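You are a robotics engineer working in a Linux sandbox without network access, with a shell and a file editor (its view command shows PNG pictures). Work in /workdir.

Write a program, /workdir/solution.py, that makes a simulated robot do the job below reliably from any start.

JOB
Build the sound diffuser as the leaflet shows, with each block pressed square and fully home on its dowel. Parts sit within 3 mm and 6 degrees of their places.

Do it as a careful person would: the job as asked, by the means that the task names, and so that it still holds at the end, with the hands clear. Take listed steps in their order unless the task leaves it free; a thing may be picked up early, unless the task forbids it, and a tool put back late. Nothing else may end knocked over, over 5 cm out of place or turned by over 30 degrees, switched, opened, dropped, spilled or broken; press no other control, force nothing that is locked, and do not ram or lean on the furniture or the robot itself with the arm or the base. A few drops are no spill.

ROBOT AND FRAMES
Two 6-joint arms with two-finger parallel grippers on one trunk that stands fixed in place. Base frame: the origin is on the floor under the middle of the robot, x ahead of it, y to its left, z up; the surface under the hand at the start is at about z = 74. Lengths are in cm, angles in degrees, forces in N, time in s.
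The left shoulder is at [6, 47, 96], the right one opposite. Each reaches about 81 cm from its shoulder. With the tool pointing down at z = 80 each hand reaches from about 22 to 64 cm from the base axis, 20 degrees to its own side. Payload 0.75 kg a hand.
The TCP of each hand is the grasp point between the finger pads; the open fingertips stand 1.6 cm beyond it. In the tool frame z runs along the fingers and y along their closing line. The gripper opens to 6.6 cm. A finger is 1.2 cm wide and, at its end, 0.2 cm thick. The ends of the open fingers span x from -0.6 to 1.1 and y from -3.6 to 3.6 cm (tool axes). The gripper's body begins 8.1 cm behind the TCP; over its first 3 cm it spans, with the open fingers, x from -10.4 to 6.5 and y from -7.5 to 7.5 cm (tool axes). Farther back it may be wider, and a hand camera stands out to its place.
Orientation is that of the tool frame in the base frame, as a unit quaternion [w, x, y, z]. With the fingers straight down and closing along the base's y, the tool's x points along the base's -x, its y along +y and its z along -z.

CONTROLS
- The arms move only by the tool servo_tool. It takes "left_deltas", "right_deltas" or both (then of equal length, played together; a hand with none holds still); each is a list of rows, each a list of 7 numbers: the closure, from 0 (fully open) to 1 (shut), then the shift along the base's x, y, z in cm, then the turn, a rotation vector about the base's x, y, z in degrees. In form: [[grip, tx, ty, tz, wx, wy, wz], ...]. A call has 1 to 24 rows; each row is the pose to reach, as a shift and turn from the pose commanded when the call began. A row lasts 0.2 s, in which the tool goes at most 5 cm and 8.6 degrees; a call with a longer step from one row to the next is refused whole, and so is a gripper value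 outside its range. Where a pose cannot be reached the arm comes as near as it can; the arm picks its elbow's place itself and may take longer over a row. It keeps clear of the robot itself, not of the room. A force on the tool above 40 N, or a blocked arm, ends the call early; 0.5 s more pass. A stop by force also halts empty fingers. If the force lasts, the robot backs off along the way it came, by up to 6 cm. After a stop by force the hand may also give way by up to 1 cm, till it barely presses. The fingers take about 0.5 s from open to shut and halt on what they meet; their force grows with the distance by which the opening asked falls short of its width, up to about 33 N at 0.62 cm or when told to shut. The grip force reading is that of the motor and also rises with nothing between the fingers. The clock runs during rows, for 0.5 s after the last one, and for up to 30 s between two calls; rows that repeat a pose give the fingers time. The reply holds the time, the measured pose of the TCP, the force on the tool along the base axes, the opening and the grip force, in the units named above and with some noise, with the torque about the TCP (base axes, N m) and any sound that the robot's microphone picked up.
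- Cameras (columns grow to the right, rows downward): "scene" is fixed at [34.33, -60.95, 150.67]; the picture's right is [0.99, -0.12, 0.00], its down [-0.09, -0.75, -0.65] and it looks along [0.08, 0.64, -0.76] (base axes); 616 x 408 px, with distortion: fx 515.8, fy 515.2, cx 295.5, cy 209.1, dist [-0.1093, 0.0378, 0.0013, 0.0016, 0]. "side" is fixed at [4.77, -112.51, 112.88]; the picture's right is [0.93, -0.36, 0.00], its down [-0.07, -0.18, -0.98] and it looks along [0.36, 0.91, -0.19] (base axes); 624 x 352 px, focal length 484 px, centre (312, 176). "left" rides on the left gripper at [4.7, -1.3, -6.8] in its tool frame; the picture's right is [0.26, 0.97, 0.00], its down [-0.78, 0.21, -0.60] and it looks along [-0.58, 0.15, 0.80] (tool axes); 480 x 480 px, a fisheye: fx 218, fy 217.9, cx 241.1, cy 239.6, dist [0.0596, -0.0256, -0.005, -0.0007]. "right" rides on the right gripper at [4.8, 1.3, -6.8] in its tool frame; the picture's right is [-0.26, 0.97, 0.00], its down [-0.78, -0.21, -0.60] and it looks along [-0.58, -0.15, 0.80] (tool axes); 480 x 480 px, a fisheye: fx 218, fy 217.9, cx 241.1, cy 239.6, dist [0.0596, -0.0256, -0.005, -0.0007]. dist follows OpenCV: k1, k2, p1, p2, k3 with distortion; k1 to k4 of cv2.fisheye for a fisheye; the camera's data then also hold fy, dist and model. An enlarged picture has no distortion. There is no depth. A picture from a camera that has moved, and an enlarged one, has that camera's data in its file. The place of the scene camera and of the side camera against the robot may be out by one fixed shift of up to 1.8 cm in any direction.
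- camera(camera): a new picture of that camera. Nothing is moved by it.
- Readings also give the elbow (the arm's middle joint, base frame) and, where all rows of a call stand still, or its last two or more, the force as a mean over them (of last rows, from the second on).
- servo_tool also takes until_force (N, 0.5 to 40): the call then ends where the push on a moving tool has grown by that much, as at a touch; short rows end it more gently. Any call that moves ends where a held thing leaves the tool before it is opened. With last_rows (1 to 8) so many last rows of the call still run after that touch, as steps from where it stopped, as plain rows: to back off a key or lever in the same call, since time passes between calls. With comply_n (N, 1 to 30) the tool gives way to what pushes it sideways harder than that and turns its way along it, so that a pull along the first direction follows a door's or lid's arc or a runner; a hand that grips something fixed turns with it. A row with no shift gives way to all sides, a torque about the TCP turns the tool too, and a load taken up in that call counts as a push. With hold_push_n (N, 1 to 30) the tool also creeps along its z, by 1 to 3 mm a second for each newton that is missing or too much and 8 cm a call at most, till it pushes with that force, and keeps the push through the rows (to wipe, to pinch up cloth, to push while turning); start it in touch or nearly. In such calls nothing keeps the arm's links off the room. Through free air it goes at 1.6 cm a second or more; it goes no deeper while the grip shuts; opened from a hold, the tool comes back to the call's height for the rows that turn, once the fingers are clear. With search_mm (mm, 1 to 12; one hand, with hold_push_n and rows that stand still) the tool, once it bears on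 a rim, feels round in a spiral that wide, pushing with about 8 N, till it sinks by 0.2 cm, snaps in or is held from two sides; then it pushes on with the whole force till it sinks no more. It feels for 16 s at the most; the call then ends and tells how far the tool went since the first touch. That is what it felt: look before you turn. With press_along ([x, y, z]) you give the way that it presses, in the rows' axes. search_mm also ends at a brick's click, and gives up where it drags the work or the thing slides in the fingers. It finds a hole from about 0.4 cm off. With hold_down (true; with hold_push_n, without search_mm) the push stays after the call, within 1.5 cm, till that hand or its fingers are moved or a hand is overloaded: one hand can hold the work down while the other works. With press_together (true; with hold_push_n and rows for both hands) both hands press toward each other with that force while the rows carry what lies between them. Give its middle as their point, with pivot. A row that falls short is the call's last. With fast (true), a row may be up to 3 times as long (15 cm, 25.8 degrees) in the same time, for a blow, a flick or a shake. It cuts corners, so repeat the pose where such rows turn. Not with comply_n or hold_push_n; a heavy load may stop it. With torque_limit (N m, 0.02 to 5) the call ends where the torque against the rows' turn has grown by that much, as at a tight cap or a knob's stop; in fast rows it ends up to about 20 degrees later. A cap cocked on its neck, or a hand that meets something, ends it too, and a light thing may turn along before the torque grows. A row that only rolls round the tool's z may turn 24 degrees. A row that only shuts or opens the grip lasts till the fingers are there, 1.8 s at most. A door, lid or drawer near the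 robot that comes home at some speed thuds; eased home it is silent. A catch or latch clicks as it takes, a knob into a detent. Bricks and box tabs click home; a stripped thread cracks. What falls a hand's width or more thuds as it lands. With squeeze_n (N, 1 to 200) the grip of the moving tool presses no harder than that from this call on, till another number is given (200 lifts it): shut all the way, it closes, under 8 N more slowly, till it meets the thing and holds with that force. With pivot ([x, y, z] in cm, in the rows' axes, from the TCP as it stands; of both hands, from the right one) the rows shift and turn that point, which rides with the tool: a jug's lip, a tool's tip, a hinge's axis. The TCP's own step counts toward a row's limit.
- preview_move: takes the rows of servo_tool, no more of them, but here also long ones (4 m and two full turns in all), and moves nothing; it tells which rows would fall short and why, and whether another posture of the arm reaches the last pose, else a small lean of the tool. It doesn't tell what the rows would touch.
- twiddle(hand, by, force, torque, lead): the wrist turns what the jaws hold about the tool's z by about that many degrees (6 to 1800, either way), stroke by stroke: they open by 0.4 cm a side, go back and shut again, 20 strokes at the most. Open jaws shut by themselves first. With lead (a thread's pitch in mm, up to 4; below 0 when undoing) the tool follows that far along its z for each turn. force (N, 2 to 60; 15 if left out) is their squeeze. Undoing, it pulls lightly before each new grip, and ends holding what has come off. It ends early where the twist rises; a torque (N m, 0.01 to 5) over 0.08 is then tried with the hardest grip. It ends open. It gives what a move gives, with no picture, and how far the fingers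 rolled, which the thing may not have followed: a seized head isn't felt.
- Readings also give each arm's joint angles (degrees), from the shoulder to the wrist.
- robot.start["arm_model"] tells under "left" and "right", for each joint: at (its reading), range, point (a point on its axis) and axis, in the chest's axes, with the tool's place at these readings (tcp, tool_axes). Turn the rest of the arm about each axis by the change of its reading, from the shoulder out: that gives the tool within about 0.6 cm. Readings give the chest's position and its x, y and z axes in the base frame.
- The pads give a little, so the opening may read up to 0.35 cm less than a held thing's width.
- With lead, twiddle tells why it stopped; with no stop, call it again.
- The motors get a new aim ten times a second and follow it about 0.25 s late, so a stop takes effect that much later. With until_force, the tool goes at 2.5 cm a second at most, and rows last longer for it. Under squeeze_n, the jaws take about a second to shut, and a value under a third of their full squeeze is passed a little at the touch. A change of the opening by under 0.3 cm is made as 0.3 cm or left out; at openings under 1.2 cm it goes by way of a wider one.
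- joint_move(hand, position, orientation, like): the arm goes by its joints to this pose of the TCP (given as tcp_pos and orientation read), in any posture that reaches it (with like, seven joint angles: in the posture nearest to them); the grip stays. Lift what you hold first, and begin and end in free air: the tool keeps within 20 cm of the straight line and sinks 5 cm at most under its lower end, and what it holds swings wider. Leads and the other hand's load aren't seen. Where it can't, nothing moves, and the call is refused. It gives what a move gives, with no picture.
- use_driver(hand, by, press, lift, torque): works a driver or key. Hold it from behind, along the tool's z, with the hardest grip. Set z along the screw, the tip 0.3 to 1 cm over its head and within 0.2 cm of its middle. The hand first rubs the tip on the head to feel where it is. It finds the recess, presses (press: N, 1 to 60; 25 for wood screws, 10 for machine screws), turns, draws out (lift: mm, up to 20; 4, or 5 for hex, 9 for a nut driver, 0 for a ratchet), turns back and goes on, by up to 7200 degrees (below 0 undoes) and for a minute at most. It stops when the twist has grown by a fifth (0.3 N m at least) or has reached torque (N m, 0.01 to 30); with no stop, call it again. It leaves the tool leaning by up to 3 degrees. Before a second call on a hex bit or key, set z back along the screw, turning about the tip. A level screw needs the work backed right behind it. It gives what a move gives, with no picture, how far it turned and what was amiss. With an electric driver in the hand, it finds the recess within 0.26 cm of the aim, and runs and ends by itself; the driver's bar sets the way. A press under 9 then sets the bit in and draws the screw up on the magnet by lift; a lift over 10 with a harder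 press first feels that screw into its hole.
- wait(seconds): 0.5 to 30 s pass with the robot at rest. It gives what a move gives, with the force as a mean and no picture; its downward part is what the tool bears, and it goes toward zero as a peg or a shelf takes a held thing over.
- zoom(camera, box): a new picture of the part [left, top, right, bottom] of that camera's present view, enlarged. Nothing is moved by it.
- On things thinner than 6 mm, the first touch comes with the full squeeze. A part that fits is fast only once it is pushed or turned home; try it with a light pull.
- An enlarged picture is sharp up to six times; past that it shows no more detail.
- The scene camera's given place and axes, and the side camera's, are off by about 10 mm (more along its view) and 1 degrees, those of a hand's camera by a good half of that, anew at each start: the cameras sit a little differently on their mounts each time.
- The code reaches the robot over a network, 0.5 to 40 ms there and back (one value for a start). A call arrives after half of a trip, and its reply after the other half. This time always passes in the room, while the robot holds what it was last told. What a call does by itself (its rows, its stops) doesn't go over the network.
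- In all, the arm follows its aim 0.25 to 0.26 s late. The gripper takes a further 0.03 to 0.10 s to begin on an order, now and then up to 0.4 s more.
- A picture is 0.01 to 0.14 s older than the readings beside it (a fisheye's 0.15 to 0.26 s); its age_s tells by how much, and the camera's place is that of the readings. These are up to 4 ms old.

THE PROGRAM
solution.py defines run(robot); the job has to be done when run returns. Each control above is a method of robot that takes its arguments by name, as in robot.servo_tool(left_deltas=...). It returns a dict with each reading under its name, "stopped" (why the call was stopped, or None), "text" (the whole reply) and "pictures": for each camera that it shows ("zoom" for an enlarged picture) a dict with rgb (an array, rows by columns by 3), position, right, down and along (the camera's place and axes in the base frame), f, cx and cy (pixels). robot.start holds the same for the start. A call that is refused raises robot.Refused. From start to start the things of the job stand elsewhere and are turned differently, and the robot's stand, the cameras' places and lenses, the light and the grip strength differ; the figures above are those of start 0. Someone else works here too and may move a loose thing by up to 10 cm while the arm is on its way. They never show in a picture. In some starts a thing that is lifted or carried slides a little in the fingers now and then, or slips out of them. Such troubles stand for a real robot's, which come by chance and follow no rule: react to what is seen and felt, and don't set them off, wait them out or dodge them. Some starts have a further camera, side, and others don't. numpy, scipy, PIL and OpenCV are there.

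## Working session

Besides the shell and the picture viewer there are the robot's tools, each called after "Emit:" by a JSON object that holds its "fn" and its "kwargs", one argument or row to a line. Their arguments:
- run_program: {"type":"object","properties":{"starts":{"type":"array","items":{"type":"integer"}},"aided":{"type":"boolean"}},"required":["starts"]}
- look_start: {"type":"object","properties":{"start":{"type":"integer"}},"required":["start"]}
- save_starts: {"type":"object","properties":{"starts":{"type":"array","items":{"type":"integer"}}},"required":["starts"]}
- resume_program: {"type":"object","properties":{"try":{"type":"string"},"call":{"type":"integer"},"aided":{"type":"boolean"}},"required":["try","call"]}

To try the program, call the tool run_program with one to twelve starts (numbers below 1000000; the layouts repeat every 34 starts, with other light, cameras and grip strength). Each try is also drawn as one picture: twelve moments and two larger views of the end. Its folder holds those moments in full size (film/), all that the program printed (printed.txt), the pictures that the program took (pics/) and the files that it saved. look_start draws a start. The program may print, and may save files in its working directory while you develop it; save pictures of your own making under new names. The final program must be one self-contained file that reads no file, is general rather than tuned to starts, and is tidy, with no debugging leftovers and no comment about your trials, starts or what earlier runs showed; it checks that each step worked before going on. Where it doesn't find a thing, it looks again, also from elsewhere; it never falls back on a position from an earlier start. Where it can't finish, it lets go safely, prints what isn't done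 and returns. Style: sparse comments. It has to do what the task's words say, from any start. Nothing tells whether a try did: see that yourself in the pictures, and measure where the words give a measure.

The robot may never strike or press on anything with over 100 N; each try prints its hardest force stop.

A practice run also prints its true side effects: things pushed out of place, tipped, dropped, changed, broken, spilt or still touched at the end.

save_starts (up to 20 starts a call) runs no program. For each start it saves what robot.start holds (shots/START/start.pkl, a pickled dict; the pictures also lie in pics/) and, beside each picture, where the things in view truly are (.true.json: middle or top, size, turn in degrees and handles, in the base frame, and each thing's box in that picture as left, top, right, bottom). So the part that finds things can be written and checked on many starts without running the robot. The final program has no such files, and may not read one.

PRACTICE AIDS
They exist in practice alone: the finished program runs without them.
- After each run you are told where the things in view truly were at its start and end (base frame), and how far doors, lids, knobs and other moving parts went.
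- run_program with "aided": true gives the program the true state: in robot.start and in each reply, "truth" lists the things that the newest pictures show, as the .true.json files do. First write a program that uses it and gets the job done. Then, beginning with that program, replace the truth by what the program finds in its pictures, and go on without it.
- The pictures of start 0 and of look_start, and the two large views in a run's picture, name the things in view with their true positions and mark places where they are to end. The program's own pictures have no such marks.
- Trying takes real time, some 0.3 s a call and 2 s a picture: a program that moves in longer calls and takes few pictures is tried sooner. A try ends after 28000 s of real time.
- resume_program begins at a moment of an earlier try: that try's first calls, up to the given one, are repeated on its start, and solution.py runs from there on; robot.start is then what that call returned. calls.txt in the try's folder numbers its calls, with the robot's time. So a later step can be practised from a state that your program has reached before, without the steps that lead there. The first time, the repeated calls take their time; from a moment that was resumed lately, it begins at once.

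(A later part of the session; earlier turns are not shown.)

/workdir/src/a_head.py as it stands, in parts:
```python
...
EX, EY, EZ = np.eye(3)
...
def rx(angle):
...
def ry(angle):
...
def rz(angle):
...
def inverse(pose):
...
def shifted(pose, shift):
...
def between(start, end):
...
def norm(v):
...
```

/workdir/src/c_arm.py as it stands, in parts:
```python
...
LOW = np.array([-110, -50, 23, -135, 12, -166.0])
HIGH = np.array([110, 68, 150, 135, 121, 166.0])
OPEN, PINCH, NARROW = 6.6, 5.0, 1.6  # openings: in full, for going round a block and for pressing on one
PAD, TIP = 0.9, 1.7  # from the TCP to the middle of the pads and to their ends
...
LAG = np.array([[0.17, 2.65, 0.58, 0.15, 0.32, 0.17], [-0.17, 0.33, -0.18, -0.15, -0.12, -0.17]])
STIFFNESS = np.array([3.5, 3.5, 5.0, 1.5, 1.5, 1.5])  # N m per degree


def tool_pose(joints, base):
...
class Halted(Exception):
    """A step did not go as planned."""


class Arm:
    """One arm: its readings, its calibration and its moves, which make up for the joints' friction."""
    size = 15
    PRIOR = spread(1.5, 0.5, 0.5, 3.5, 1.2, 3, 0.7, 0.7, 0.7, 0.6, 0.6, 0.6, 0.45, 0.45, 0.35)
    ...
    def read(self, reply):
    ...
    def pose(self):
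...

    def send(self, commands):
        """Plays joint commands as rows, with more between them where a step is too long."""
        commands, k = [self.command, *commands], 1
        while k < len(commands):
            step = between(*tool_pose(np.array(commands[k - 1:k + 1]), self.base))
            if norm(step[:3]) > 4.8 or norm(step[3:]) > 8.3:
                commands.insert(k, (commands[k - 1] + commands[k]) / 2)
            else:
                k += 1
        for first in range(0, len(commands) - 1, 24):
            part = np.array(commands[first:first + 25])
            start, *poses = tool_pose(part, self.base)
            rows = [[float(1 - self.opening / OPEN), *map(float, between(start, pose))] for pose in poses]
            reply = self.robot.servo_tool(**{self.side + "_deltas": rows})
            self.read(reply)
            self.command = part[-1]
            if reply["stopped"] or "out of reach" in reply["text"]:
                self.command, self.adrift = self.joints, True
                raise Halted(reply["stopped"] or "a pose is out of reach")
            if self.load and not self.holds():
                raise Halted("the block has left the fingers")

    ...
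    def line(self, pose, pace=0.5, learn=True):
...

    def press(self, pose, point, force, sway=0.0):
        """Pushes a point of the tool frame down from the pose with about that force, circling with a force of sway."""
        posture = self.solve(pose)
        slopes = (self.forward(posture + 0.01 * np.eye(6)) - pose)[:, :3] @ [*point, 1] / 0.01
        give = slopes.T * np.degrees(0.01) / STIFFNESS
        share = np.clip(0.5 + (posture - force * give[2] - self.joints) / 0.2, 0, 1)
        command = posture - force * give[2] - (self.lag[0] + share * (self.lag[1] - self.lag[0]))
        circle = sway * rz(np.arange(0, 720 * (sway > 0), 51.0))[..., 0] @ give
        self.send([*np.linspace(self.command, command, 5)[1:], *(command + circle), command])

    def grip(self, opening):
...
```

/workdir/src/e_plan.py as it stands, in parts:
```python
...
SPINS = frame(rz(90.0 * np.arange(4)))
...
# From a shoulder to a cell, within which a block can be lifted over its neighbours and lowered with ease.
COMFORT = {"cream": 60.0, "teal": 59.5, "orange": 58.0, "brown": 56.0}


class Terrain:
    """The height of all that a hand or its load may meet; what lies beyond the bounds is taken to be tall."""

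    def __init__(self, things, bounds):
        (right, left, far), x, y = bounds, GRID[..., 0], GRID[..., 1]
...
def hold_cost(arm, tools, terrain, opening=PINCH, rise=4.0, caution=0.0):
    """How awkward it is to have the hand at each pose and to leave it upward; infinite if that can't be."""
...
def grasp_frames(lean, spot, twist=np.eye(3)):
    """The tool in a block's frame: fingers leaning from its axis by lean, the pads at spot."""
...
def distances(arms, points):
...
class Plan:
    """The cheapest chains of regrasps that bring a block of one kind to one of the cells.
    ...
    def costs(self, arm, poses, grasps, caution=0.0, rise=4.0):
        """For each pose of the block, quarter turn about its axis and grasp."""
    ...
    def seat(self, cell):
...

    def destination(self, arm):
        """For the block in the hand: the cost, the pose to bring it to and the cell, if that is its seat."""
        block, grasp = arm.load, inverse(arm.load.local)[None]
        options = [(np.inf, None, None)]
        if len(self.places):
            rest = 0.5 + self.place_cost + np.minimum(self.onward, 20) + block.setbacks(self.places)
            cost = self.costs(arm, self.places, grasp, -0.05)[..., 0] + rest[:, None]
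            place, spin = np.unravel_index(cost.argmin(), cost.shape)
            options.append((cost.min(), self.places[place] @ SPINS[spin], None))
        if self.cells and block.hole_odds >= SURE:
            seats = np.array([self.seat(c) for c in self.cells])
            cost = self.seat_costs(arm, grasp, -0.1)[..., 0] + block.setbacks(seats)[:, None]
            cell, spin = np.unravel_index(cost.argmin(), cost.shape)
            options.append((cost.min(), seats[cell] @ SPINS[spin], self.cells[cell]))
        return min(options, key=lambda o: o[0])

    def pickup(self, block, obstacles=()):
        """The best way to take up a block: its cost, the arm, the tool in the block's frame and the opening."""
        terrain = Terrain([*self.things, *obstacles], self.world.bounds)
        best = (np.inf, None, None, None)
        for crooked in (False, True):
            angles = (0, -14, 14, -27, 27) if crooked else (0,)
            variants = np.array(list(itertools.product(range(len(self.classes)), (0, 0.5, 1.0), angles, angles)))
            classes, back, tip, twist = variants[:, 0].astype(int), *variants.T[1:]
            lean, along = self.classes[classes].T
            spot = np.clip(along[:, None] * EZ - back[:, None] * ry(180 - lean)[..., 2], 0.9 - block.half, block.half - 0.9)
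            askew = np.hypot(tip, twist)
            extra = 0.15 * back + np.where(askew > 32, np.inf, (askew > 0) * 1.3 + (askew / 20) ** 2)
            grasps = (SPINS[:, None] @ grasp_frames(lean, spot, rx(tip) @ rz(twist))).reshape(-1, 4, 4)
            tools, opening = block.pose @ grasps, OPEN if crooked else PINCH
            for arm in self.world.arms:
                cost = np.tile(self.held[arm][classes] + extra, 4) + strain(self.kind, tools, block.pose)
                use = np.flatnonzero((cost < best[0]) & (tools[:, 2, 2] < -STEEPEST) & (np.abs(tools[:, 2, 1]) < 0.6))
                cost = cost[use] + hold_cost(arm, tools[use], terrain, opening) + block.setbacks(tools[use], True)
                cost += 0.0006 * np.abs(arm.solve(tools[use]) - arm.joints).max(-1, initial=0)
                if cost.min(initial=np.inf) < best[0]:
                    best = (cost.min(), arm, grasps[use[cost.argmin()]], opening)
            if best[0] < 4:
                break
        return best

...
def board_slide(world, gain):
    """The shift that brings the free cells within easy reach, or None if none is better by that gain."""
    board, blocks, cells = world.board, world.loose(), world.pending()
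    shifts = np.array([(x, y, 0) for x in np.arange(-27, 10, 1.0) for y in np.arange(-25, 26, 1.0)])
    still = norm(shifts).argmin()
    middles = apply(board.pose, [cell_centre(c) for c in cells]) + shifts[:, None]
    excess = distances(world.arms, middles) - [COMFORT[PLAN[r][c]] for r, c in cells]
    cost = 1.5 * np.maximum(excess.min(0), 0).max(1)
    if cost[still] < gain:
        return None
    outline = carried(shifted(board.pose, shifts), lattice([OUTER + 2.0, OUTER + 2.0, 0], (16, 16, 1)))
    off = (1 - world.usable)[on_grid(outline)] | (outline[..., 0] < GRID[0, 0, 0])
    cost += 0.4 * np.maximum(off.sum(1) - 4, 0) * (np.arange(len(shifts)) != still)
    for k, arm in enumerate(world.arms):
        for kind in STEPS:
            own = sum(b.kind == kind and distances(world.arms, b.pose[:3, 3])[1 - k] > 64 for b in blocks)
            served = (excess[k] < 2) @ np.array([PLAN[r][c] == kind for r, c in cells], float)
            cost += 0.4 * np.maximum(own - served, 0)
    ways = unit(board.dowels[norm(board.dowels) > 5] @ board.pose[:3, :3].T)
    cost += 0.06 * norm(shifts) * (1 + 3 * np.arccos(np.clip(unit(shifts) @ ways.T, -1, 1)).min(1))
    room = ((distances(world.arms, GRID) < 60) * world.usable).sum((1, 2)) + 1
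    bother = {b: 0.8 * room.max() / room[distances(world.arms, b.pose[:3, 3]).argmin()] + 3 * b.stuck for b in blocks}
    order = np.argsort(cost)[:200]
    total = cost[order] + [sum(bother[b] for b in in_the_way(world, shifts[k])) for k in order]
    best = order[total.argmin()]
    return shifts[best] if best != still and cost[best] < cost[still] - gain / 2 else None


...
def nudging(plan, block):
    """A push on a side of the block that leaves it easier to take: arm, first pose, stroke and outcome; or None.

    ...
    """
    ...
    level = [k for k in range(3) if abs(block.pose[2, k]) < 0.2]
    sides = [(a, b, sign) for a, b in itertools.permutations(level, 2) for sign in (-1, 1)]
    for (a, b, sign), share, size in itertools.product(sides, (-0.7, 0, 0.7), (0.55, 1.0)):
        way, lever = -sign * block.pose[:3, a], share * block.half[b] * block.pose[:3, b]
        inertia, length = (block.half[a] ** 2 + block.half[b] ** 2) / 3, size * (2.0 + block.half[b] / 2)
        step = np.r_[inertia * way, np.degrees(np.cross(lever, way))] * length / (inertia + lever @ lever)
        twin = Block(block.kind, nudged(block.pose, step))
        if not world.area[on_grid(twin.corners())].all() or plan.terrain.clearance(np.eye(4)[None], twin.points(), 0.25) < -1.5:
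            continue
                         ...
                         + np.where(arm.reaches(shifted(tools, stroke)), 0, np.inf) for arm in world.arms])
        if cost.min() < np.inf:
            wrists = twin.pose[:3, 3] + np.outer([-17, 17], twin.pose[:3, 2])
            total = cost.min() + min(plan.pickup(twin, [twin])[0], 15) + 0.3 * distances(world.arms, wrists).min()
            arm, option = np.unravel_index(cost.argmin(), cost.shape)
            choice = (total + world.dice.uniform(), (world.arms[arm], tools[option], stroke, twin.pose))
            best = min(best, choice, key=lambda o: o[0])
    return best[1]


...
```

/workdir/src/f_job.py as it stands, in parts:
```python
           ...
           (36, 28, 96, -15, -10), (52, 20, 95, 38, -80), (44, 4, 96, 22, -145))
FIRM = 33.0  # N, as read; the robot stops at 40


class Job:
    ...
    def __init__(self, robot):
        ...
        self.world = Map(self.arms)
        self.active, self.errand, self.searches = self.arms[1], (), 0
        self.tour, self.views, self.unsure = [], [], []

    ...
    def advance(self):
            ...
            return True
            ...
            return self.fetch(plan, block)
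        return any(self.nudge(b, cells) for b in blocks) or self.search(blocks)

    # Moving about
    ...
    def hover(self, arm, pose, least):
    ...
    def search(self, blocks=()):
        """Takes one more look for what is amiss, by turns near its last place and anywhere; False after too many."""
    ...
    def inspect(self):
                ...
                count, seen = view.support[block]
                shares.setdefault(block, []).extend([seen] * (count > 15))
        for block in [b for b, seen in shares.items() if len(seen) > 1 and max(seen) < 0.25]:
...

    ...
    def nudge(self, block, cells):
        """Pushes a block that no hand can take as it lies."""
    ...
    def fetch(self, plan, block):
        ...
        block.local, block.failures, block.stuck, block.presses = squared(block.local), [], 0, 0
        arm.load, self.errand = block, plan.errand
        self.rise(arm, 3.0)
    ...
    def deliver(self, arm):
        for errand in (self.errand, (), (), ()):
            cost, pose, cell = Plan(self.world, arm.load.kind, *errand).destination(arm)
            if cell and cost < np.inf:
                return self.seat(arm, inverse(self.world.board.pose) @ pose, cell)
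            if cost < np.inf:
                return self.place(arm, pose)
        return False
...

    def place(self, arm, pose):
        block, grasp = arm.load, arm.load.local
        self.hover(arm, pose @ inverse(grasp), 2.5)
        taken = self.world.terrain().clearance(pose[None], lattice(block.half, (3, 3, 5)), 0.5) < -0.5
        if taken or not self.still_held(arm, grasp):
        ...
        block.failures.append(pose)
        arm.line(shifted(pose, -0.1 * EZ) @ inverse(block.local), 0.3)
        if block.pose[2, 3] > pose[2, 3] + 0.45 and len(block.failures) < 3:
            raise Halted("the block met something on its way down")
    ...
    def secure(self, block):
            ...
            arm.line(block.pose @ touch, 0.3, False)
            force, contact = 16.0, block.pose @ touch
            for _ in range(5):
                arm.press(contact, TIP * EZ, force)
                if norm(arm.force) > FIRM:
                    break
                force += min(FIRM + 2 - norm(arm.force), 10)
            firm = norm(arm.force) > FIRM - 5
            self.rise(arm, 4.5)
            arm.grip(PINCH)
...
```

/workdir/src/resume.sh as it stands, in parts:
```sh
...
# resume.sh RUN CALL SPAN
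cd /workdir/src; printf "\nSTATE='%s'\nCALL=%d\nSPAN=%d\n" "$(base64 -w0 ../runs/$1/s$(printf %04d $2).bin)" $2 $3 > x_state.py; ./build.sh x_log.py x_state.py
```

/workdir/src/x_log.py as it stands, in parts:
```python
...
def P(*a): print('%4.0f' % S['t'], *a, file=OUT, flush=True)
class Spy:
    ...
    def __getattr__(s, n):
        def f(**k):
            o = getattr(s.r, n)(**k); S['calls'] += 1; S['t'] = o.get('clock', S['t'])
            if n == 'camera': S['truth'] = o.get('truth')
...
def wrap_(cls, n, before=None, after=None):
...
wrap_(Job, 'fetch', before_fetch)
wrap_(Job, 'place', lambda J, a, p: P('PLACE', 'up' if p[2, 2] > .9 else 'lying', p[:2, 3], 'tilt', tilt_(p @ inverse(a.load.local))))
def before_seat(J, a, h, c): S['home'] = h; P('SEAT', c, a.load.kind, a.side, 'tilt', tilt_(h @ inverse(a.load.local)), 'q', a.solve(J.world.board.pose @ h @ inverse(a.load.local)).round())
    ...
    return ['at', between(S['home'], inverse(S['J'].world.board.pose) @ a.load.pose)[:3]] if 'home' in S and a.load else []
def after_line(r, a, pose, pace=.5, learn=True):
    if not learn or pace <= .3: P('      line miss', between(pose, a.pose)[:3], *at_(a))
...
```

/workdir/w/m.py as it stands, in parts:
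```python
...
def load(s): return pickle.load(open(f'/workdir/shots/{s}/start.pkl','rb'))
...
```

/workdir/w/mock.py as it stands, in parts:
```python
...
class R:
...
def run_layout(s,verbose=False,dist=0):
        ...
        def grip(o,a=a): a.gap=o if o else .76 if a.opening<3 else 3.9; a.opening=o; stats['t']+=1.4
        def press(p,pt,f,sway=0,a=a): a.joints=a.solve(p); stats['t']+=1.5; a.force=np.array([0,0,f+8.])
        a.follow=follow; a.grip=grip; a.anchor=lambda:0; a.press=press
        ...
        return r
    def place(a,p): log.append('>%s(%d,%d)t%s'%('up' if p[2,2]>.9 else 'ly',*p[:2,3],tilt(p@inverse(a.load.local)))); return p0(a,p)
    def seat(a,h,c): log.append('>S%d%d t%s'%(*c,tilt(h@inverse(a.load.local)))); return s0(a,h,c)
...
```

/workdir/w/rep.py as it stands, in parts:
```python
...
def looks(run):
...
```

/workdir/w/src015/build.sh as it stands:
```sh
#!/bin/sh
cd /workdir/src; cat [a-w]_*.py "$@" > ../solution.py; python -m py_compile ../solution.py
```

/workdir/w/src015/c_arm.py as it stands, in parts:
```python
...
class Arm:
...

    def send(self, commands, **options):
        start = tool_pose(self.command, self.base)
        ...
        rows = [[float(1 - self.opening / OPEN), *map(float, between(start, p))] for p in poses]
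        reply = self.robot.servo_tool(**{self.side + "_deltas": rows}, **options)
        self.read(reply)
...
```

```bash
cd /workdir/w; cat > t1.py <<'E'
from rep import *
L=looks('019_start8')
for n in (48,49,50,51,64,65,66,67,82,83,84):
    T=L[n]['truth']; B=[t for t in T if 'board' in t['name']]
    print(n,[(t['name'],t['centre'],t['yaw'],t['tilt']) for t in T if 'cream' in t['name'] and t['centre'][2]>77 or 'board' in t['name']])
print(L[50]['truth'][0])
E
python t1.py | cut -c1-420; cd /workdir; grep -h -B12 -A3 "SECURE" runs/019_start8/out.txt | cut -c1-170 | sed -n 1,14p
```

```text
48 [('diffuser board', [42.6, -13.5, 75.7], -95.0, 0), ('cream block', [36.9, -6.7, 77.6], -5.0, 1)]
49 [('diffuser board', [42.6, -13.5, 75.7], -95.0, 0), ('cream block', [36.9, -6.7, 77.6], -4.0, 0)]
50 [('diffuser board', [42.6, -13.5, 75.7], -95.0, 0), ('cream block', [36.9, -6.7, 77.6], -4.0, 0)]
51 [('diffuser board', [42.6, -13.5, 75.7], -95.0, 0), ('cream block', [36.9, -6.8, 77.5], -4.0, 0)]
64 [('diffuser board', [42.6, -13.5, 75.7], -95.0, 0), ('cream block', [36.9, -6.8, 77.5], -4.0, 0), ('cream block', [44.8, -11.6, 77.7], 86.0, 1)]
65 [('diffuser board', [42.6, -13.5, 75.7], -95.0, 0), ('cream block', [36.9, -6.8, 77.5], -4.0, 0), ('cream block', [44.8, -11.6, 77.5], 86.0, 0)]
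66 [('diffuser board', [42.6, -13.5, 75.7], -95.0, 0), ('cream block', [36.9, -6.8, 77.5], -4.0, 0), ('cream block', [44.8, -11.6, 77.5], 86.0, 0)]
67 [('diffuser board', [42.6, -13.5, 75.7], -95.0, 0), ('cream block', [36.9, -6.8, 77.5], -4.0, 0), ('cream block', [44.8, -11.6, 77.5], 86.0, 0)]
82 [('diffuser board', [42.3, -13.7, 75.7], -95.0, 0), ('cream block', [40.1, -15.6, 77.5], -94.0, 0), ('cream block', [36.6, -7.0, 77.5], -4.0, 0), ('cream block', [44.6, -11.8, 77.5], 86.0, 0)]
83 [('diffuser board', [42.3, -13.7, 75.7], -95.0, 0), ('cream block', [40.1, -15.6, 77.5], -94.0, 0), ('cream block', [36.6, -7.0, 77.5], -4.0, 0), ('cream block', [44.6, -11.8, 77.5], 86.0, 0)]
84 [('diffuser board', [42.3, -13.7, 75.7], -95.0, 0), ('cream block', [40.1, -15.6, 77.5], -94.0, 0), ('cream block', [36.6, -7.0, 77.5], -4.0, 0), ('cream block', [44.6, -11.8, 77.5], 86.0, 0)]
{'name': 'diffuser board', 'centre': [42.6, -13.5, 75.7], 'size': [19.1, 19.2, 3.5], 'yaw': -95.0, 'tilt': 0, 'foot_top_z': [74.0, 77.5]}
 245       gap 3.93
 247    v045 c156 l n14 sup 0.89/277 slack 0.05/0.07 load 0.92 [0. 0. 0.]
 247 SEAT (3, 0) cream left tilt 16 q [-58.  59.  48.  -9.  60.  43.]
 250    v046 c158 l n14 sup 0.88/231 slack 0.09/0.12 load 0.84 [ 0.    0.01 -0.33] err [ 0.01  0.06  3.15 -0.1  -0.15  0.08] brown(42.0,-42.5,76.0)0.6
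 252       line miss [-0.03  0.12 -0.31] at [-0.13 -0.04  1.79]
 252    v047 c160 l n14 sup 0.89/221 slack 0.08/0.14 load 0.93 [-0.01  0.02 -0.04] err [-0.09 -0.02  1.79  0.18  0.19 -0.25]
 256       line miss [-0.03 -0.02 -0.02] at [ 0.03 -0.03  0.63]
 258       line miss [-0.01 -0.04  0.08] at [ 0.05 -0.01  0.18]
 258    v048 c165 l n14 sup 0.92/211 slack 0.04/0.11 load 0.89 [ 0.01 -0.02 -0.7 ] err [-0.   -0.04  0.17 -0.06 -0.78 -0.07]
 259       press 14  F [-7.2 11.3 17.3] miss [-0.05  0.   -0.08] at [ 0.01 -0.05  0.1 ]
 261       press 2  F [-0.4  1.2  8.5] miss [-0.   -0.02  0.03] at [ 0.02 -0.05  0.13]
 264    v049 c170 l n14 sup 0.91/361 slack 0.04/0.09
 264 SECURE cream(36.4,-6.9,77.6) [ 0.06 -0.03  0.09  0.25  0.1   0.44]
 274    v050 c174 r n14 sup 0.86/301 slack 0.03/0.06
```

```bash
cd /workdir/src; python - <<'E'
import re
def sub(f,a,b):
    s=open(f).read(); assert s.count(a)==1,(f,a,s.count(a)); open(f,'w').write(s.replace(a,b))
sub('c_arm.py','HIGH = np.array([110, 68, 150,','HIGH = np.array([110, 69.5, 150,')
sub('c_arm.py','def send(self, commands):','def send(self, commands, **options):')
sub('c_arm.py','self.robot.servo_tool(**{self.side + "_deltas": rows})','self.robot.servo_tool(**{self.side + "_deltas": rows}, **options)')
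sub('c_arm.py','''                raise Halted(reply["stopped"] or "a pose is out of reach")
''','''                raise (Stopped if reply["stopped"] else Halted)(reply["stopped"] or "a pose is out of reach")
''')
sub('c_arm.py','''    """A step did not go as planned."""
''','''    """A step did not go as planned."""


class Stopped(Halted):
    """The robot ended a move early."""
''')
sub('c_arm.py','''    def press(self, pose, point, force, sway=0.0):
        """Pushes a point of the tool frame down from the pose with about that force, circling with a force of sway."""
''','''    def press(self, pose, point, force, sway=0.0, rows=4, **options):
        """Pushes a point of the tool frame down from the pose with about that force, circling with a force of sway."""
''')
sub('c_arm.py','''        self.send([*np.linspace(self.command, command, 5)[1:], *(command + circle), command])
''','''        self.send([*np.linspace(self.command, command, rows + 1)[1:], *(command + circle), command], **options)

    def bear_down(self, pose):
        """Presses ever harder with the fingertips; True if that came to a firm push."""
        try:
            self.press(pose, TIP * EZ, FIRM + 2, rows=22, until_force=float(np.clip(FIRM - self.force[2], 25, 39)))
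        except Stopped:
            return True
        return self.force[2] > FIRM - 7
''')
sub('c_arm.py','''STIFFNESS = np.array([3.5, 3.5, 5.0, 1.5, 1.5, 1.5])  # N m per degree
''','''STIFFNESS = np.array([3.5, 3.5, 5.0, 1.5, 1.5, 1.5])  # N m per degree
FIRM = 35.0  # N, as read; the robot stops at 40
''')
sub('f_job.py','FIRM = 33.0  # N, as read; the robot stops at 40\n','')
sub('f_job.py','''            force, contact = 16.0, block.pose @ touch
            for _ in range(5):
                arm.press(contact, TIP * EZ, force)
                if norm(arm.force) > FIRM:
                    break
                force += min(FIRM + 2 - norm(arm.force), 10)
            firm = norm(arm.force) > FIRM - 5
''','''            firm = arm.bear_down(block.pose @ touch)
''')
sub('f_job.py','[seen] * (count > 15)','[seen] * int(count > 15)')
sub('f_job.py','self.active, self.errand, self.searches = self.arms[1], (), 0','self.active, self.errand, self.searches, self.stalls = self.arms[1], (), 0, 0')
sub('f_job.py','''        return any(self.nudge(b, cells) for b in blocks) or self.search(blocks)
''','''        self.stalls += 1
        return self.stalls < 16 and (any(self.nudge(b, cells) for b in blocks) or self.search(blocks))
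''')
sub('f_job.py','arm.load, self.errand = block, plan.errand','arm.load, self.errand, self.stalls = block, plan.errand, 0')
sub('e_plan.py','''        for crooked in (False, True):
            angles = (0, -14, 14, -27, 27) if crooked else (0,)
            variants = np.array(list(itertools.product(range(len(self.classes)), (0, 0.5, 1.0), angles, angles)))
            classes, back, tip, twist = variants[:, 0].astype(int), *variants.T[1:]
            lean, along = self.classes[classes].T
            spot = np.clip(along[:, None] * EZ - back[:, None] * ry(180 - lean)[..., 2], 0.9 - block.half, block.half - 0.9)
            askew = np.hypot(tip, twist)
            extra = 0.15 * back + np.where(askew > 32, np.inf, (askew > 0) * 1.3 + (askew / 20) ** 2)
            grasps = (SPINS[:, None] @ grasp_frames(lean, spot, rx(tip) @ rz(twist))).reshape(-1, 4, 4)
            tools, opening = block.pose @ grasps, OPEN if crooked else PINCH
''','''        for enough, angles, leans, backs, margin, caution in GRASP_TIERS:
            variants = np.array(list(itertools.product(range(len(self.classes)), leans, backs, angles, angles)))
            classes, more, back, tip, twist = variants[:, 0].astype(int), *variants.T[1:]
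            lean, along, room = self.classes[classes, 0] + more, self.classes[classes, 1], block.half - margin
            spot = np.clip(along[:, None] * EZ - back[:, None] * ry(180 - lean)[..., 2], -room, room)
            askew = np.hypot(tip, twist)
            extra = 0.15 * back - 25 * caution + np.where(askew > 32, np.inf, (askew > 0) * 1.3 + (askew / 20) ** 2)
            grasps = (SPINS[:, None] @ grasp_frames(lean, spot, rx(tip) @ rz(twist))).reshape(-1, 4, 4)
            tools, opening = block.pose @ grasps, OPEN if len(angles) > 1 else PINCH
''')
sub('e_plan.py','hold_cost(arm, tools[use], terrain, opening) + block','hold_cost(arm, tools[use], terrain, opening, 4.0, caution) + block')
sub('e_plan.py','            if best[0] < 4:\n','            if best[0] < enough:\n')
sub('e_plan.py','''COMFORT = {"cream": 60.0, "teal": 59.5, "orange": 58.0, "brown": 56.0}
''','''COMFORT = {"cream": 60.0, "teal": 59.5, "orange": 58.0, "brown": 56.0}
# Square, askew and at a stretch: the cost that will do, angles askew, changes of lean,
# how far the pads are drawn back, how near to an edge they may come, and the caution.
ASKEW = (0, -14, 14, -27, 27)
GRASP_TIERS = ((4, (0,), (0,), (0, 0.5, 1), 0.9, 0.0), (9, ASKEW, (0,), (0, 0.5, 1), 0.9, 0.0),
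               (9, ASKEW, (-5, 0, 5), (1, 2), 0.45, -0.1))
''')
sub('e_plan.py','''    sides = [(a, b, sign) for a, b in itertools.permutations(level, 2) for sign in (-1, 1)]
''','''    sides = [(a, b, sign) for a, b in itertools.permutations(level, 2) for sign in (-1, 1)]

    def stretch(pose):
        axes = pose[:3, [2] if 2 in level else level].T
        return distances(world.arms, pose[:3, 3] + 15 * np.vstack([axes, -axes])).min()

''')
sub('e_plan.py','''        if cost.min() < np.inf:
            wrists = twin.pose[:3, 3] + np.outer([-17, 17], twin.pose[:3, 2])
            total = cost.min() + min(plan.pickup(twin, [twin])[0], 15) + 0.3 * distances(world.arms, wrists).min()
            arm, option = np.unravel_index(cost.argmin(), cost.shape)
            choice = (total + world.dice.uniform(), (world.arms[arm], tools[option], stroke, twin.pose))
            best = min(best, choice, key=lambda o: o[0])
''','''        if cost.min() < np.inf:
            no_loss = stretch(twin.pose) < max(stretch(block.pose) - 0.5, 54)
            outlook = min(plan.pickup(twin, [twin])[0], 15 if no_loss else np.inf) + 0.3 * stretch(twin.pose)
            arm, option = np.unravel_index(cost.argmin(), cost.shape)
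            choice = (cost.min() + outlook + world.dice.uniform(), (world.arms[arm], tools[option], stroke, twin.pose))
            best = min(best, choice, key=lambda o: o[0])
''')
sub('e_plan.py','''np.arange(-25, 26, 1.0)])
''','''np.arange(-25, 26, 1.0)])
    shifts = shifts[(norm(shifts) == 0) | (norm(shifts) > 2.9)]
''')
sub('x_log.py',"def after_line(","wrap_(Arm, 'bear_down', lambda a, p: S.update(F0=a.force[2]), lambda r, a, p: P('      bear', r, S['F0'], a.force, S['text'][:90], 'miss', between(p, a.pose)[:3]))\ndef after_line(")
sub('x_log.py',"S['calls'] += 1; S['t']","S['calls'] += 1; S['text'] = str(o.get('stopped')); S['t']")
sub('../w/mock.py',"def press(p,pt,f,sway=0,a=a)","def press(p,pt,f,sway=0,a=a,**k)")
E
grep -n "\] \* " *.py | grep -v "^x" | grep -v "np\.\|EZ" | cut -c1-170; ./build.sh x_log.py; cd ../w; export OMP_NUM_THREADS=1; (python mock.py -v 1 > m1.txt 2>&1 &  python mock.py -d -v 35 > m2.txt 2>&1; wait); cat m1.txt m2.txt
```

```text
b_vision.py:274:        points = world[edge, 0] + share[:, None] * (world[edge, 1] - world[edge, 0])
b_vision.py:280:        normal = tangent[:, ::-1] * [1, -1]
b_vision.py:285:        self.local = local[edge, 0] + share[:, None] * (local[edge, 1] - local[edge, 0])
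b_vision.py:292:        line = self.pixels[:, None] + steps[:, None] * self.normal[:, None]
b_vision.py:309:        score = score[:, 1:-1] * ((middle >= left) & (middle > right))
b_vision.py:398:    return support[0] * min(1.0, count[0] / 15)
b_vision.py:432:            seen += inner[0] * outer[0]
d_map.py:21:        return [self.board] * (self.board is not None) + [b for b in self.blocks if b.carrier not in self.arms]
d_map.py:73:        self.lost += [block.pose[:3, 3]] * block.proven
d_map.py:84:        for piece in pieces + [BODY[0, 0] + CORNERS * BODY[0, 1] * [1, 0.2, 1] + [0, y, 0.7] for y in range(-6, 7, 3)]:
d_map.py:114:        axes, best, load.seen = block_diag(*[arm.pose[:3, :3]] * 2), load.pose, 0.25
e_plan.py:309:        way, lever = -sign * block.pose[:3, a], share * block.half[b] * block.pose[:3, b]
f_job.py:109:            jitter = self.world.dice.uniform(-1, 1, 5) * [4, 6, 2, 5, 12] * (self.searches > 0)
f_job.py:115:        self.views += [view] * arm.oriented
f_job.py:148:                shares.setdefault(block, []).extend([seen] * int(count > 15))
f_job.py:247:            board.pose, board.trust = shifted(before, (arm.pose - start)[:3, 3] * [1, 1, 0]), -0.5
f_job.py:396:            self.unsure += [cell] * (not home)
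1 left 0 mv 30 park 5 X 2  sim 1141 cpu 18 r [-13.   0.]
   |park Rbr(57,-26)c1.5 t0 >ly(52,-48)t0 |park Rcr(39,-20)c0.8 t0 >up(53,-28)t0 |park Rte(39,-12)c1.1 t0 >ly(40,-53)t0 |park Ror(39,-3)c1.5 t0 >ly(63,-49)t0 |park Ror(64,-25)c2.2 t30 >ly(46,-44)t30 |SLIDE r [-13.   0.] |Rcr(53,-28)c0.4 t15 >S11 t15 |Rcr(46,-27)c0.4 t15 >S22 t15 |Lcr(50,14)c0.5 t15 >S30 t15 |Lcr(64,3)c4.3 t47 X >up(38,3)t45 |Rcr(38,3)c0.5 t15 >S03 t15 |Rte(40,-53)c1.9 t45 >S12 t45 |Lte(35,16)c2.1 t30 >up(42,4)t60 |Lte(42,4)c0.4 t15 >S20 t15 |Rte(54,-35)c2.6 t30 >up(55,-24)t60 |Rte(55,-24)c0.4 t15 >S33 t15 |Ror(63,-49)c2.0 t45 >up(57,-15)t45 |Ror(57,-15)c0.4 t15 >S02 t15 |Ror(46,-44)c2.0 t45 >up(49,-27)t45 |Ror(49,-27)c0.4 t15 >S10 t15 |Ror(36,-32)c2.1 t30 >up(56,-20)t60 |Ror(56,-20)c0.4 t15 >S23 t15 |Lor(65,16)c5.8 t39 X >up(40,4)t60 |Ror(40,4)c0.4 t15 >S31 t15 |Rbr(52,-48)c2.0 t45 >up(48,-27)t45 |Rbr(48,-27)c0.3 t15 >S01 t15 |Rbr(38,-41)c2.1 t30 >up(46,-27)t60 |Rbr(46,-27)c0.4 t15 >S13 t15 |Rbr(62,-33)c3.0 t15 >ly(43,-32)t15 |Rbr(43,-32)c2.0 t45 >up(52,-27)t45 |Rbr(52,-27)c0.3 t15 >S21 t15
35 left 12 mv 7 park 5  sim 253 cpu 5 r [-13.   0.]
   |park Rbr(57,-26)c1.5 t0 >ly(55,-49)t1 |park Rcr(39,-20)c0.9 t0 >up(55,-28)t0 |park Rte(39,-12)c1.0 t0 >ly(43,-51)t1 |park Ror(39,-3)c1.7 t0 >ly(36,-52)t0 |park Ror(64,-25)c2.4 t30 >up(48,5)t61 |SLIDE r [-13.   0.] |Rcr(55,-28)c0.4 t15 >S11 t15 |Rcr(46,-27)c0.4 t15 >S22 t15 |Lcr(50,14)c0.5 t15
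```

```bash
cd /workdir/src; python - <<'E'
def sub(f,a,b):
    s=open(f).read(); assert s.count(a)==1,(f,a,s.count(a)); open(f,'w').write(s.replace(a,b))
sub('e_plan.py','''    def destination(self, arm):
        """For the block in the hand: the cost, the pose to bring it to and the cell, if that is its seat."""
''','''    def destination(self, arm, gap):
        """For the block in the hand: the cost, the pose to bring it to and the cell, if that is its seat.

        On the table it is let go that gap above its place.
        """
''')
sub('e_plan.py','self.costs(arm, self.places, grasp, -0.05)','self.costs(arm, shifted(self.places, gap * EZ), grasp, -0.05)')
sub('f_job.py','''        for errand in (self.errand, (), (), ()):
            cost, pose, cell = Plan(self.world, arm.load.kind, *errand).destination(arm)
''','''        for errand, gap in ((self.errand, 0), ((), 0), ((), 0.4), ((), 0.8), ((), 1.5)):
            cost, pose, cell = Plan(self.world, arm.load.kind, *errand).destination(arm, gap)
''')
sub('f_job.py','return self.place(arm, pose)','return self.place(arm, pose, gap)')
sub('f_job.py','def place(self, arm, pose):','def place(self, arm, pose, gap):')
sub('f_job.py','''        self.hover(arm, pose @ inverse(grasp), 2.5)
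''','''        self.hover(arm, pose @ inverse(grasp), 2.5 + gap)
''')
sub('f_job.py','''        arm.line(shifted(pose, -0.1 * EZ) @ inverse(block.local), 0.3)
        if block.pose[2, 3] > pose[2, 3] + 0.45 and''','''        arm.line(shifted(pose, (gap - 0.1) * EZ) @ inverse(block.local), 0.3)
        if block.pose[2, 3] > pose[2, 3] + gap + 0.45 and''')
sub('x_log.py',"lambda J, a, p: P('PLACE', 'up' if p[2, 2] > .9 else 'lying', p[:2, 3],","lambda J, a, p, g: P('PLACE', 'up' if p[2, 2] > .9 else 'lying', p[:2, 3], g,")
sub('../w/mock.py',"def place(a,p): log.append(","def place(a,p,g): log.append('GAP'*(g>0)+")
sub('../w/mock.py',"return p0(a,p)","return p0(a,p,g)")
E
./build.sh x_log.py; cd ../w; OMP_NUM_THREADS=1 python mock.py -d -v 35 | cut -c1-700
```

```text
35 left 0 mv 31 park 5 X 2  sim 1182 cpu 18 r [-13.   0.]
   |park Rbr(57,-26)c1.5 t0 >ly(55,-49)t1 |park Rcr(39,-20)c0.9 t0 >up(55,-28)t0 |park Rte(39,-12)c1.0 t0 >ly(43,-51)t1 |park Ror(39,-3)c1.7 t0 >ly(36,-52)t0 |park Ror(64,-25)c2.4 t30 >up(48,5)t61 |SLIDE r [-13.   0.] |Rcr(55,-28)c0.4 t15 >S11 t15 |Rcr(46,-27)c0.4 t15 >S22 t15 |Lcr(50,14)c0.5 t15 GAP>up(39,5)t16 |Lcr(39,5)c0.5 t15 >S30 t15 |Lcr(64,3)c6.4 t47 X >up(39,3)t49 |Rcr(39,3)c0.5 t15 >S03 t14 |Rte(43,-51)c1.9 t45 >S12 t45 |Rte(54,-35)c2.6 t30 >up(47,-29)t59 |Rte(47,-29)c0.3 t15 >S20 t15 |Lte(35,16)c3.2 t0 >ly(38,6)t2 |Lte(38,6)c3.1 t45 >up(41,3)t44 |Rte(41,3)c0.4 t15 >S33 t14 |Lor(48,5)c0.8 t30 >S31 t31 |Ror(36,-52)c2.0 t45 >up(47,-28)t45 |Ror(47,-28)c0.3 t15 >S02 t15 |Ror(36,-32)c2.
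```

Emit:
{"fn": "run_program", "kwargs": {
  "starts": [1,15,26,4],
  "aided": true
}}

```text
start 1: the program ran to its end; ended at 1689 s after 1040 calls; force stops 0; side effects: none; picture: runs/020_start1/film.png
truly, at the start (base frame, cm): diffuser board middle [54.0, -11.5, 75.7], turned -90.0 degrees; cream block middle [39.1, -20.1, 75.5], turned 179.0 degrees; cream block middle [46.2, -27.7, 75.5], turned 31.0 degrees; cream block middle [50.3, 14.4, 75.5], turned -153.0 degrees; cream block middle [64.9, 3.9, 75.5], turned 35.0 degrees; teal block middle [54.2, -35.0, 76.0], turned -148.0 degrees; teal block middle [39.8, -12.7, 76.0], turned -37.0 degrees; teal block middle [35.4, 16.5, 76.0], turned -46.0 degrees; orange block middle [65.4, 16.7, 76.0], turned 76.0 degrees; orange block middle [36.7, -32.0, 76.0], turned -31.0 degrees; orange block middle [39.9, -3.6, 76.0], turned 53.0 degrees; orange block middle [64.6, -25.3, 76.0], turned 144.0 degrees; brown block middle [57.6, -26.1, 76.0], turned -50.0 degrees; brown block middle [38.5, -41.9, 76.0], turned 22.0 degrees; brown block middle [62.5, -33.8, 76.0], turned 50.0 degrees; green plug middle [43.0, 20.5, 74.6], turned -90.0 degrees
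truly, at the end (base frame, cm): diffuser board middle [48.3, -25.1, 75.7], turned -93.0 degrees; cream block middle [46.2, -27.1, 77.5], turned 177.0 degrees; cream block middle [50.5, -23.1, 77.5], turned 178.0 degrees; cream block middle [42.4, -18.6, 77.5], turned 88.0 degrees; cream block middle [54.3, -31.6, 77.5], turned -92.0 degrees; teal block middle [50.3, -27.3, 79.0], turned -92.0 degrees; teal block middle [41.8, -31.1, 79.0], turned -93.0 degrees; teal block middle [46.5, -18.8, 79.0], turned -93.0 degrees; orange block middle [65.4, 16.7, 76.0], turned 76.0 degrees; orange block middle [54.4, -27.5, 80.5], turned 178.0 degrees; orange block middle [42.2, -22.8, 80.5], turned -93.0 degrees; orange block middle [58.8, -7.9, 76.0], turned 139.0 degrees; brown block middle [49.9, -41.6, 80.0], turned -88.0 degrees; brown block middle [38.5, -41.9, 76.0], turned 22.0 degrees; brown block middle [62.5, -33.8, 76.0], turned 50.0 degrees; blue plug middle [43.0, 33.0, 74.6], turned -90.0 degrees
Not done: no block is seated in row 1 column 2, row 2 column 1, row 2 column 4, row 3 column 2, row 3 column 4

start 15: the program ran to its end; ended at 1331 s after 858 calls; force stops 1, the hardest at 40 N; side effects: none; picture: runs/020_start15/film.png
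truly, at the start (base frame, cm): diffuser board middle [39.8, 7.2, 75.7], turned 173.0 degrees; cream block middle [31.9, -18.7, 75.5], turned 54.0 degrees; cream block middle [63.0, -2.2, 75.5], turned -19.0 degrees; cream block middle [34.9, 35.6, 75.5], turned 27.0 degrees; cream block middle [42.9, 29.1, 75.5], turned -138.0 degrees; teal block middle [47.6, -8.6, 76.0], turned -90.0 degrees; teal block middle [70.4, 33.9, 76.0], turned 142.0 degrees; teal block middle [56.5, 0.8, 76.0], turned 85.0 degrees; orange block middle [31.9, 27.1, 76.0], turned -172.0 degrees; orange block middle [47.1, -20.5, 76.0], turned 34.0 degrees; orange block middle [53.7, 26.1, 76.0], turned -109.0 degrees; orange block middle [58.8, 13.2, 76.0], turned -130.0 degrees; brown block middle [37.1, -9.7, 76.0], turned 154.0 degrees; brown block middle [57.7, -19.1, 76.0], turned -57.0 degrees; brown block middle [61.8, -12.3, 76.0], turned 144.0 degrees; green plug middle [38.1, 40.5, 74.6], turned -90.0 degrees
truly, at the end (base frame, cm): diffuser board middle [39.1, 7.2, 75.7], turned 174.0 degrees; cream block middle [32.3, 1.6, 77.5], turned 173.0 degrees; cream block middle [46.0, 12.7, 77.5], turned -98.0 degrees; cream block middle [41.0, 4.8, 77.5], turned 174.0 degrees; cream block middle [37.3, 9.4, 77.5], turned -96.0 degrees; teal block middle [36.9, 5.3, 79.0], turned -97.0 degrees; teal block middle [45.5, 8.5, 79.0], turned -94.0 degrees; teal block middle [33.6, 14.0, 79.0], turned -6.0 degrees; orange block middle [41.9, 13.1, 80.5], turned -96.0 degrees; orange block middle [36.4, 1.2, 80.5], turned -6.0 degrees; orange block middle [33.2, 9.9, 80.5], turned 83.0 degrees; orange block middle [45.1, 4.4, 80.5], turned 173.0 degrees; brown block middle [40.5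, 0.7, 82.0], turned -6.0 degrees; brown block middle [32.7, 5.7, 82.0], turned -96.0 degrees; brown block middle [41.4, 9.0, 82.0], turned 84.0 degrees; green plug middle [38.1, 40.5, 74.6], turned -90.0 degrees

start 26: the program ran to its end; ended at 1341 s after 893 calls; force stops 1, the hardest at 41 N; side effects: none; picture: runs/020_start26/film.png
truly, at the start (base frame, cm): diffuser board middle [49.0, -1.5, 75.7], turned -90.0 degrees; cream block middle [29.8, -24.9, 75.5], turned 12.0 degrees; cream block middle [30.1, -14.0, 75.5], turned 140.0 degrees; cream block middle [31.5, 5.7, 75.5], turned -67.0 degrees; cream block middle [63.3, 21.1, 75.5], turned 117.0 degrees; teal block middle [38.5, -20.5, 77.0], turned -79.0 degrees; teal block middle [49.5, 20.8, 76.0], turned -81.0 degrees; teal block middle [39.7, 24.9, 76.0], turned -72.0 degrees; orange block middle [65.1, 8.6, 76.0], turned 0.0 degrees; orange block middle [35.2, -5.7, 76.0], turned -116.0 degrees; orange block middle [38.6, 14.9, 76.0], turned -26.0 degrees; orange block middle [65.4, 0.1, 78.5], turned 99.0 degrees; brown block middle [51.1, -17.9, 76.0], turned 145.0 degrees; brown block middle [63.7, -15.3, 76.0], turned -97.0 degrees; brown block middle [54.6, -27.2, 76.0], turned -3.0 degrees; green plug middle [38.0, 30.5, 74.6], turned -90.0 degrees
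truly, at the end (base frame, cm): diffuser board middle [37.0, 2.9, 75.7], turned -103.0 degrees; cream block middle [34.6, 1.4, 77.5], turned -103.0 degrees; cream block middle [39.6, 4.5, 77.5], turned -103.0 degrees; cream block middle [32.4, 10.4, 77.5], turned 76.0 degrees; cream block middle [41.7, -4.6, 77.5], turned 167.0 degrees; teal block middle [29.6, -1.7, 79.0], turned -13.0 degrees; teal block middle [38.6, 0.4, 79.0], turned -13.0 degrees; teal block middle [36.5, 9.5, 79.0], turned -13.0 degrees; orange block middle [40.5, 8.5, 80.5], turned -103.0 degrees; orange block middle [42.6, -0.5, 80.5], turned 167.0 degrees; orange block middle [31.5, 6.4, 80.5], turned -103.0 degrees; orange block middle [33.6, -2.6, 80.5], turned 167.0 degrees; brown block middle [37.6, -3.6, 82.0], turned 167.0 degrees; brown block middle [35.5, 5.4, 82.0], turned -103.0 degrees; brown block middle [43.6, 3.5, 82.0], turned -103.0 degrees; blue plug middle [38.0, 43.0, 74.6], turned -90.0 degrees

start 4: the program ran to its end; ended at 1333 s after 886 calls; force stops 1, the hardest at 40 N; side effects: none; picture: runs/020_start4/film.png
truly, at the start (base frame, cm): diffuser board middle [49.1, 8.3, 75.7], turned -90.0 degrees; cream block middle [54.7, -9.7, 75.5], turned 78.0 degrees; cream block middle [31.7, 6.3, 75.5], turned -166.0 degrees; cream block middle [31.2, 14.3, 75.5], turned 99.0 degrees; cream block middle [44.2, 23.9, 75.5], turned -135.0 degrees; teal block middle [34.7, -6.1, 76.0], turned -22.0 degrees; teal block middle [30.8, 35.7, 76.0], turned -40.0 degrees; teal block middle [50.6, 32.1, 76.0], turned 84.0 degrees; orange block middle [64.3, 30.3, 76.0], turned -64.0 degrees; orange block middle [38.4, -15.5, 76.0], turned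 38.0 degrees; orange block middle [33.4, 27.9, 76.0], turned -114.0 degrees; orange block middle [51.6, 24.3, 76.0], turned 176.0 degrees; brown block middle [63.0, 13.1, 76.0], turned 93.0 degrees; brown block middle [63.1, -2.0, 76.0], turned -85.0 degrees; brown block middle [51.2, -15.7, 76.0], turned 180.0 degrees; green plug middle [38.1, 40.5, 74.6], turned -90.0 degrees
truly, at the end (base frame, cm): diffuser board middle [40.1, 10.4, 75.7], turned -89.0 degrees; cream block middle [33.9, 16.6, 77.5], turned 91.0 degrees; cream block middle [46.5, 4.3, 77.5], turned -90.0 degrees; cream block middle [38.1, 8.3, 77.5], turned -90.0 degrees; cream block middle [42.2, 12.6, 77.5], turned 91.0 degrees; teal block middle [42.3, 8.4, 79.0], turned -89.0 degrees; teal block middle [38.0, 16.6, 79.0], turned -179.0 degrees; teal block middle [34.1, 4.1, 79.0], turned -179.0 degrees; orange block middle [33.9, 12.4, 80.5], turned 1.0 degrees; orange block middle [38.2, 4.2, 80.5], turned -178.0 degrees; orange block middle [46.4, 8.5, 80.5], turned -179.0 degrees; orange block middle [42.2, 16.7, 80.5], turned -179.0 degrees; brown block middle [42.4, 4.3, 82.0], turned -179.0 degrees; brown block middle [38.1, 12.5, 82.0], turned -89.0 degrees; brown block middle [46.4, 12.6, 82.0], turned 1.0 degrees; green plug middle [38.1, 40.5, 74.6], turned -90.0 degrees
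```

```bash
cd /workdir; python w/brief.py 020_start1 020_start15 020_start26 020_start4; grep -h "bear" runs/020_start*/out.txt | cut -c1-170 | shuf -n 12 --random-source=solution.py
```

```text
020_start1: -or s*10 |119 pRte(39,-12)>l |145 pRte(54,-35)?>l |164 pRcr(46,-27)>u |188 pRcr(39,-20)>u |211 pRcr(47,-30)>u |228 pRcr(38,-16)>u |249 pRor(36,-32)>l |276 pRbr(57,-26)X>l>l -or s*5 |334 pRor(67,-23)? |341 pRbr(43,-27)>u |371 pRor(67,-23)>l |407 pLor(39,-3)>u SLIDE b b |468 Rcr(47,6)>S11 T |512 Lcr(40,12)>u |537 Rcr(41,-3)>S22 T |586 Lcr(50,14)>u s |624 Rcr(39,-5)>S30 T UNBLOCK |662 pLor(56,13)>u |686 Lcr(65,4)X>u |707 Rcr(37,-9) -cr |718 Rcr(37,-9)>S03 -br T -br s -te s s |772 Lte(35,16)>u |801 Rte(43,0)>S20 T |866 Rte(54,-48)>u |909 Rte(45,2)>S33 T |956 Rte(45,-51)>u |993 Rte(49,-51)>S12 T |1038 Ror(49,-5)>S31 T |1091 Ror(38,-54)>u |1118 Ror(47,-8)>S02 T |1170 Lor(35,6)>u |1204 Ror(47,-6)>S10wwwwww [1288 block or board has shifted]>S10wwwwwwww [1363 block or board has shifted]>S10wwwwwwww [1436 block or board has shifted]>S10wwwwwwww [1510 block or board has shifted]>S10wwwwwwww [1586 block or board has shifted]>S10wwwwwwwwww [1670 block does not go down] SOUND 1689 END cpu 69 steps 114 pending [(0, 1), (1, 0), (1, 3), (
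020_start15: s s |90 Lcr(43,29)>S22w T |134 Lcr(35,36)>S11w T |192 Rcr(32,-18)>S03w T -br UNBLOCK |246 pLte(57,1)X -or>l |274 Lcr(63,-1)X>S30w T -or |327 Rte(48,-8)>S12w T |404 Lte(44,29)>S33w T |465 Lte(70,34)X? |473 Lte(70,34)X>u |502 Lte(44,24)>S20 T |554 Lor(54,26)>u |585 Lor(45,25)>S23 T |634 Lor(32,27)>u |660 Lor(40,25)>S31 T |721 Ror(47,-20)>l>l>l |756 Ror(36,-18)>u |785 Ror(39,-20)>S02www T |859 Lor(59,14)X [877 hand met something on its way down] |879 Lor(59,13)X>l |907 Lor(40,27)>u |932 Lor(39,25)>S10 T |984 Lbr(37,-9) [992 hand met something on its way down] |994 Rbr(37,-9)>l |1022 Rbr(39,-11)>u |1046 Rbr(42,-9)>S01 T |1105 Rbr(58,-18)>l |1131 Rbr(40,-13)>u |1161 Rbr(42,-8)>S13 T |1214 Rbr(62,-11)X>u |1240 Lbr(36,-8)>S21 T INSPECT 1331 END cpu 75 steps 90 pending []
020_start26: -or |71 pLcr(31,5)>u |96 pLor(38,14)>l |115 pRor(35,-5) -te>l>l SLIDE b b |181 Rcr(29,-14)>S11 T |225 Rcr(29,-25)>S22 T |274 Lcr(57,17)>S30 T |321 Lcr(63,21)>u |342 Lcr(61,25)>S03 T |385 Rte(38,-20)>S33 T |430 Lte(39,25)>u |463 Lte(41,17)>S20 T |510 Lte(53,24)>l |542 Lte(39,20)>u |570 Lte(46,17)>S12w T |626 Lor(29,22)>u |652 Lor(54,14)>S31w T |708 Ror(39,-30)>l |731 Ror(35,-16)>u |760 Ror(40,-22)>S02 T |816 Lor(65,8)X>l |846 Lor(38,20)>u |875 Lor(51,15)>S10 T |934 Ror(65,0)X>u |968 Ror(40,-20)>S23 [987 block or board has shifted]>S23 T |1028 Rbr(51,-18)>u>u |1058 Rbr(43,-14)>S13w T |1126 Rbr(63,-15)>u |1156 Rbr(51,-7)>S21 T |1211 Rbr(54,-27)>l |1236 Rbr(50,-12)>u |1265 Rbr(44,-14)>S01 T INSPECT 1341 END cpu 73 steps 97 pending []
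020_start4: -cr -cr -te -br -br -br -cr -or -br s*5 |101 pLcr(31,13)>u |126 pRcr(31,5)>u SLIDE [168 stopped in row 12 : held thing left tool; commanded ] b |176 Lcr(44,23)>S11 T |221 Lcr(43,32)>S22 T |273 Lcr(44,-9)>S03w T |322 Rcr(54,-10)>u |349 Lcr(44,-4)>u -cr |376 Lcr(41,24)>S30w T |419 Lte(51,31) -or>u |450 Rte(44,-6)>S33 -orww T |519 Lte(31,35)>u |549 Lte(43,26)>S20 T |598 Rte(34,-6)>u |628 Rte(42,-25)>S12 [642 block or board has shifted]>S12 T |682 Ror(38,-16)>u>u |714 Ror(40,-6)>S23wwww T |786 Lor(52,23)>u |818 Lor(55,24)>S10 T |872 Lor(33,27)>u |903 Lor(39,25)>S02 T |958 Lor(64,29)>l |985 Lor(45,30)>u -or |1011 Lor(41,26)>S31 T |1062 Rbr(51,-16)>u |1092 Lbr(38,-7)>S01 T |1158 Lbr(63,12)>S13 T |1222 Rbr(63,-2)X>u |1256 Lbr(38,-5)>S21 T INSPECT 1333 END cpu 70 steps 94 pending []
 584       bear True 6.4 [-3.7 -1.2  1.5] stopped in row 15 (right hand): the force on the tool changed by as much as was asked; the miss [-0.13 -0.11  0.01]
 595       bear True 7.3 [-4.7  2.8  0. ] stopped in row 18 (left hand): the force on the tool changed by as much as was asked; the  miss [ 0.05  0.04 -0.07]
 632       bear True 4.0 [-2.   2.3  0.9] stopped in row 20 (left hand): the force on the tool changed by as much as was asked; the  miss [-0.11  0.01 -0.05]
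1036       bear True 6.4 [2.4 1.8 4. ] stopped in row 16 (right hand): the force on the tool changed by as much as was asked; the miss [0.01 0.05 0.  ]
 758       bear True 3.0 [0.7 0.5 4. ] stopped in row 19 (right hand): the force on the tool changed by as much as was asked; the miss [-0.04 -0.1   0.02]
 131       bear True 4.3 [-2.9  3.2  0.9] stopped in row 18 (left hand): the force on the tool changed by as much as was asked; the  miss [-0.13  0.02 -0.08]
 813       bear True 9.9 [ 0.2 -0.3  2.8] stopped in row 10 (right hand): the force on the tool changed by as much as was asked; the miss [ 0.06 -0.08  0.03]
1218       bear True 14.2 [-3.4  4.2 -0.5] stopped in row 15 (left hand): the force on the tool changed by as much as was asked; the  miss [ 0.02 -0.01  0.05]
 218       bear True 5.2 [-0.1 -0.5  2.5] stopped in row 16 (left hand): the force on the tool changed by as much as was asked; the  miss [ 0.04  0.04 -0.04]
1322       bear True 4.5 [ 3.9 -3.8  6.6] stopped in row 17 (left hand): the force on the tool changed by as much as was asked; the  miss [-0.02 -0.06  0.04]
 190       bear True 4.8 [ 0.8 -1.2  2.6] stopped in row 14 (left hand): the force on the tool changed by as much as was asked; the  miss [-0.   -0.12 -0.07]
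 243       bear True 10.8 [-1.2 -2.8  0.4] stopped in row 13 (right hand): the force on the tool changed by as much as was asked; the miss [0.03 0.12 0.17]
```

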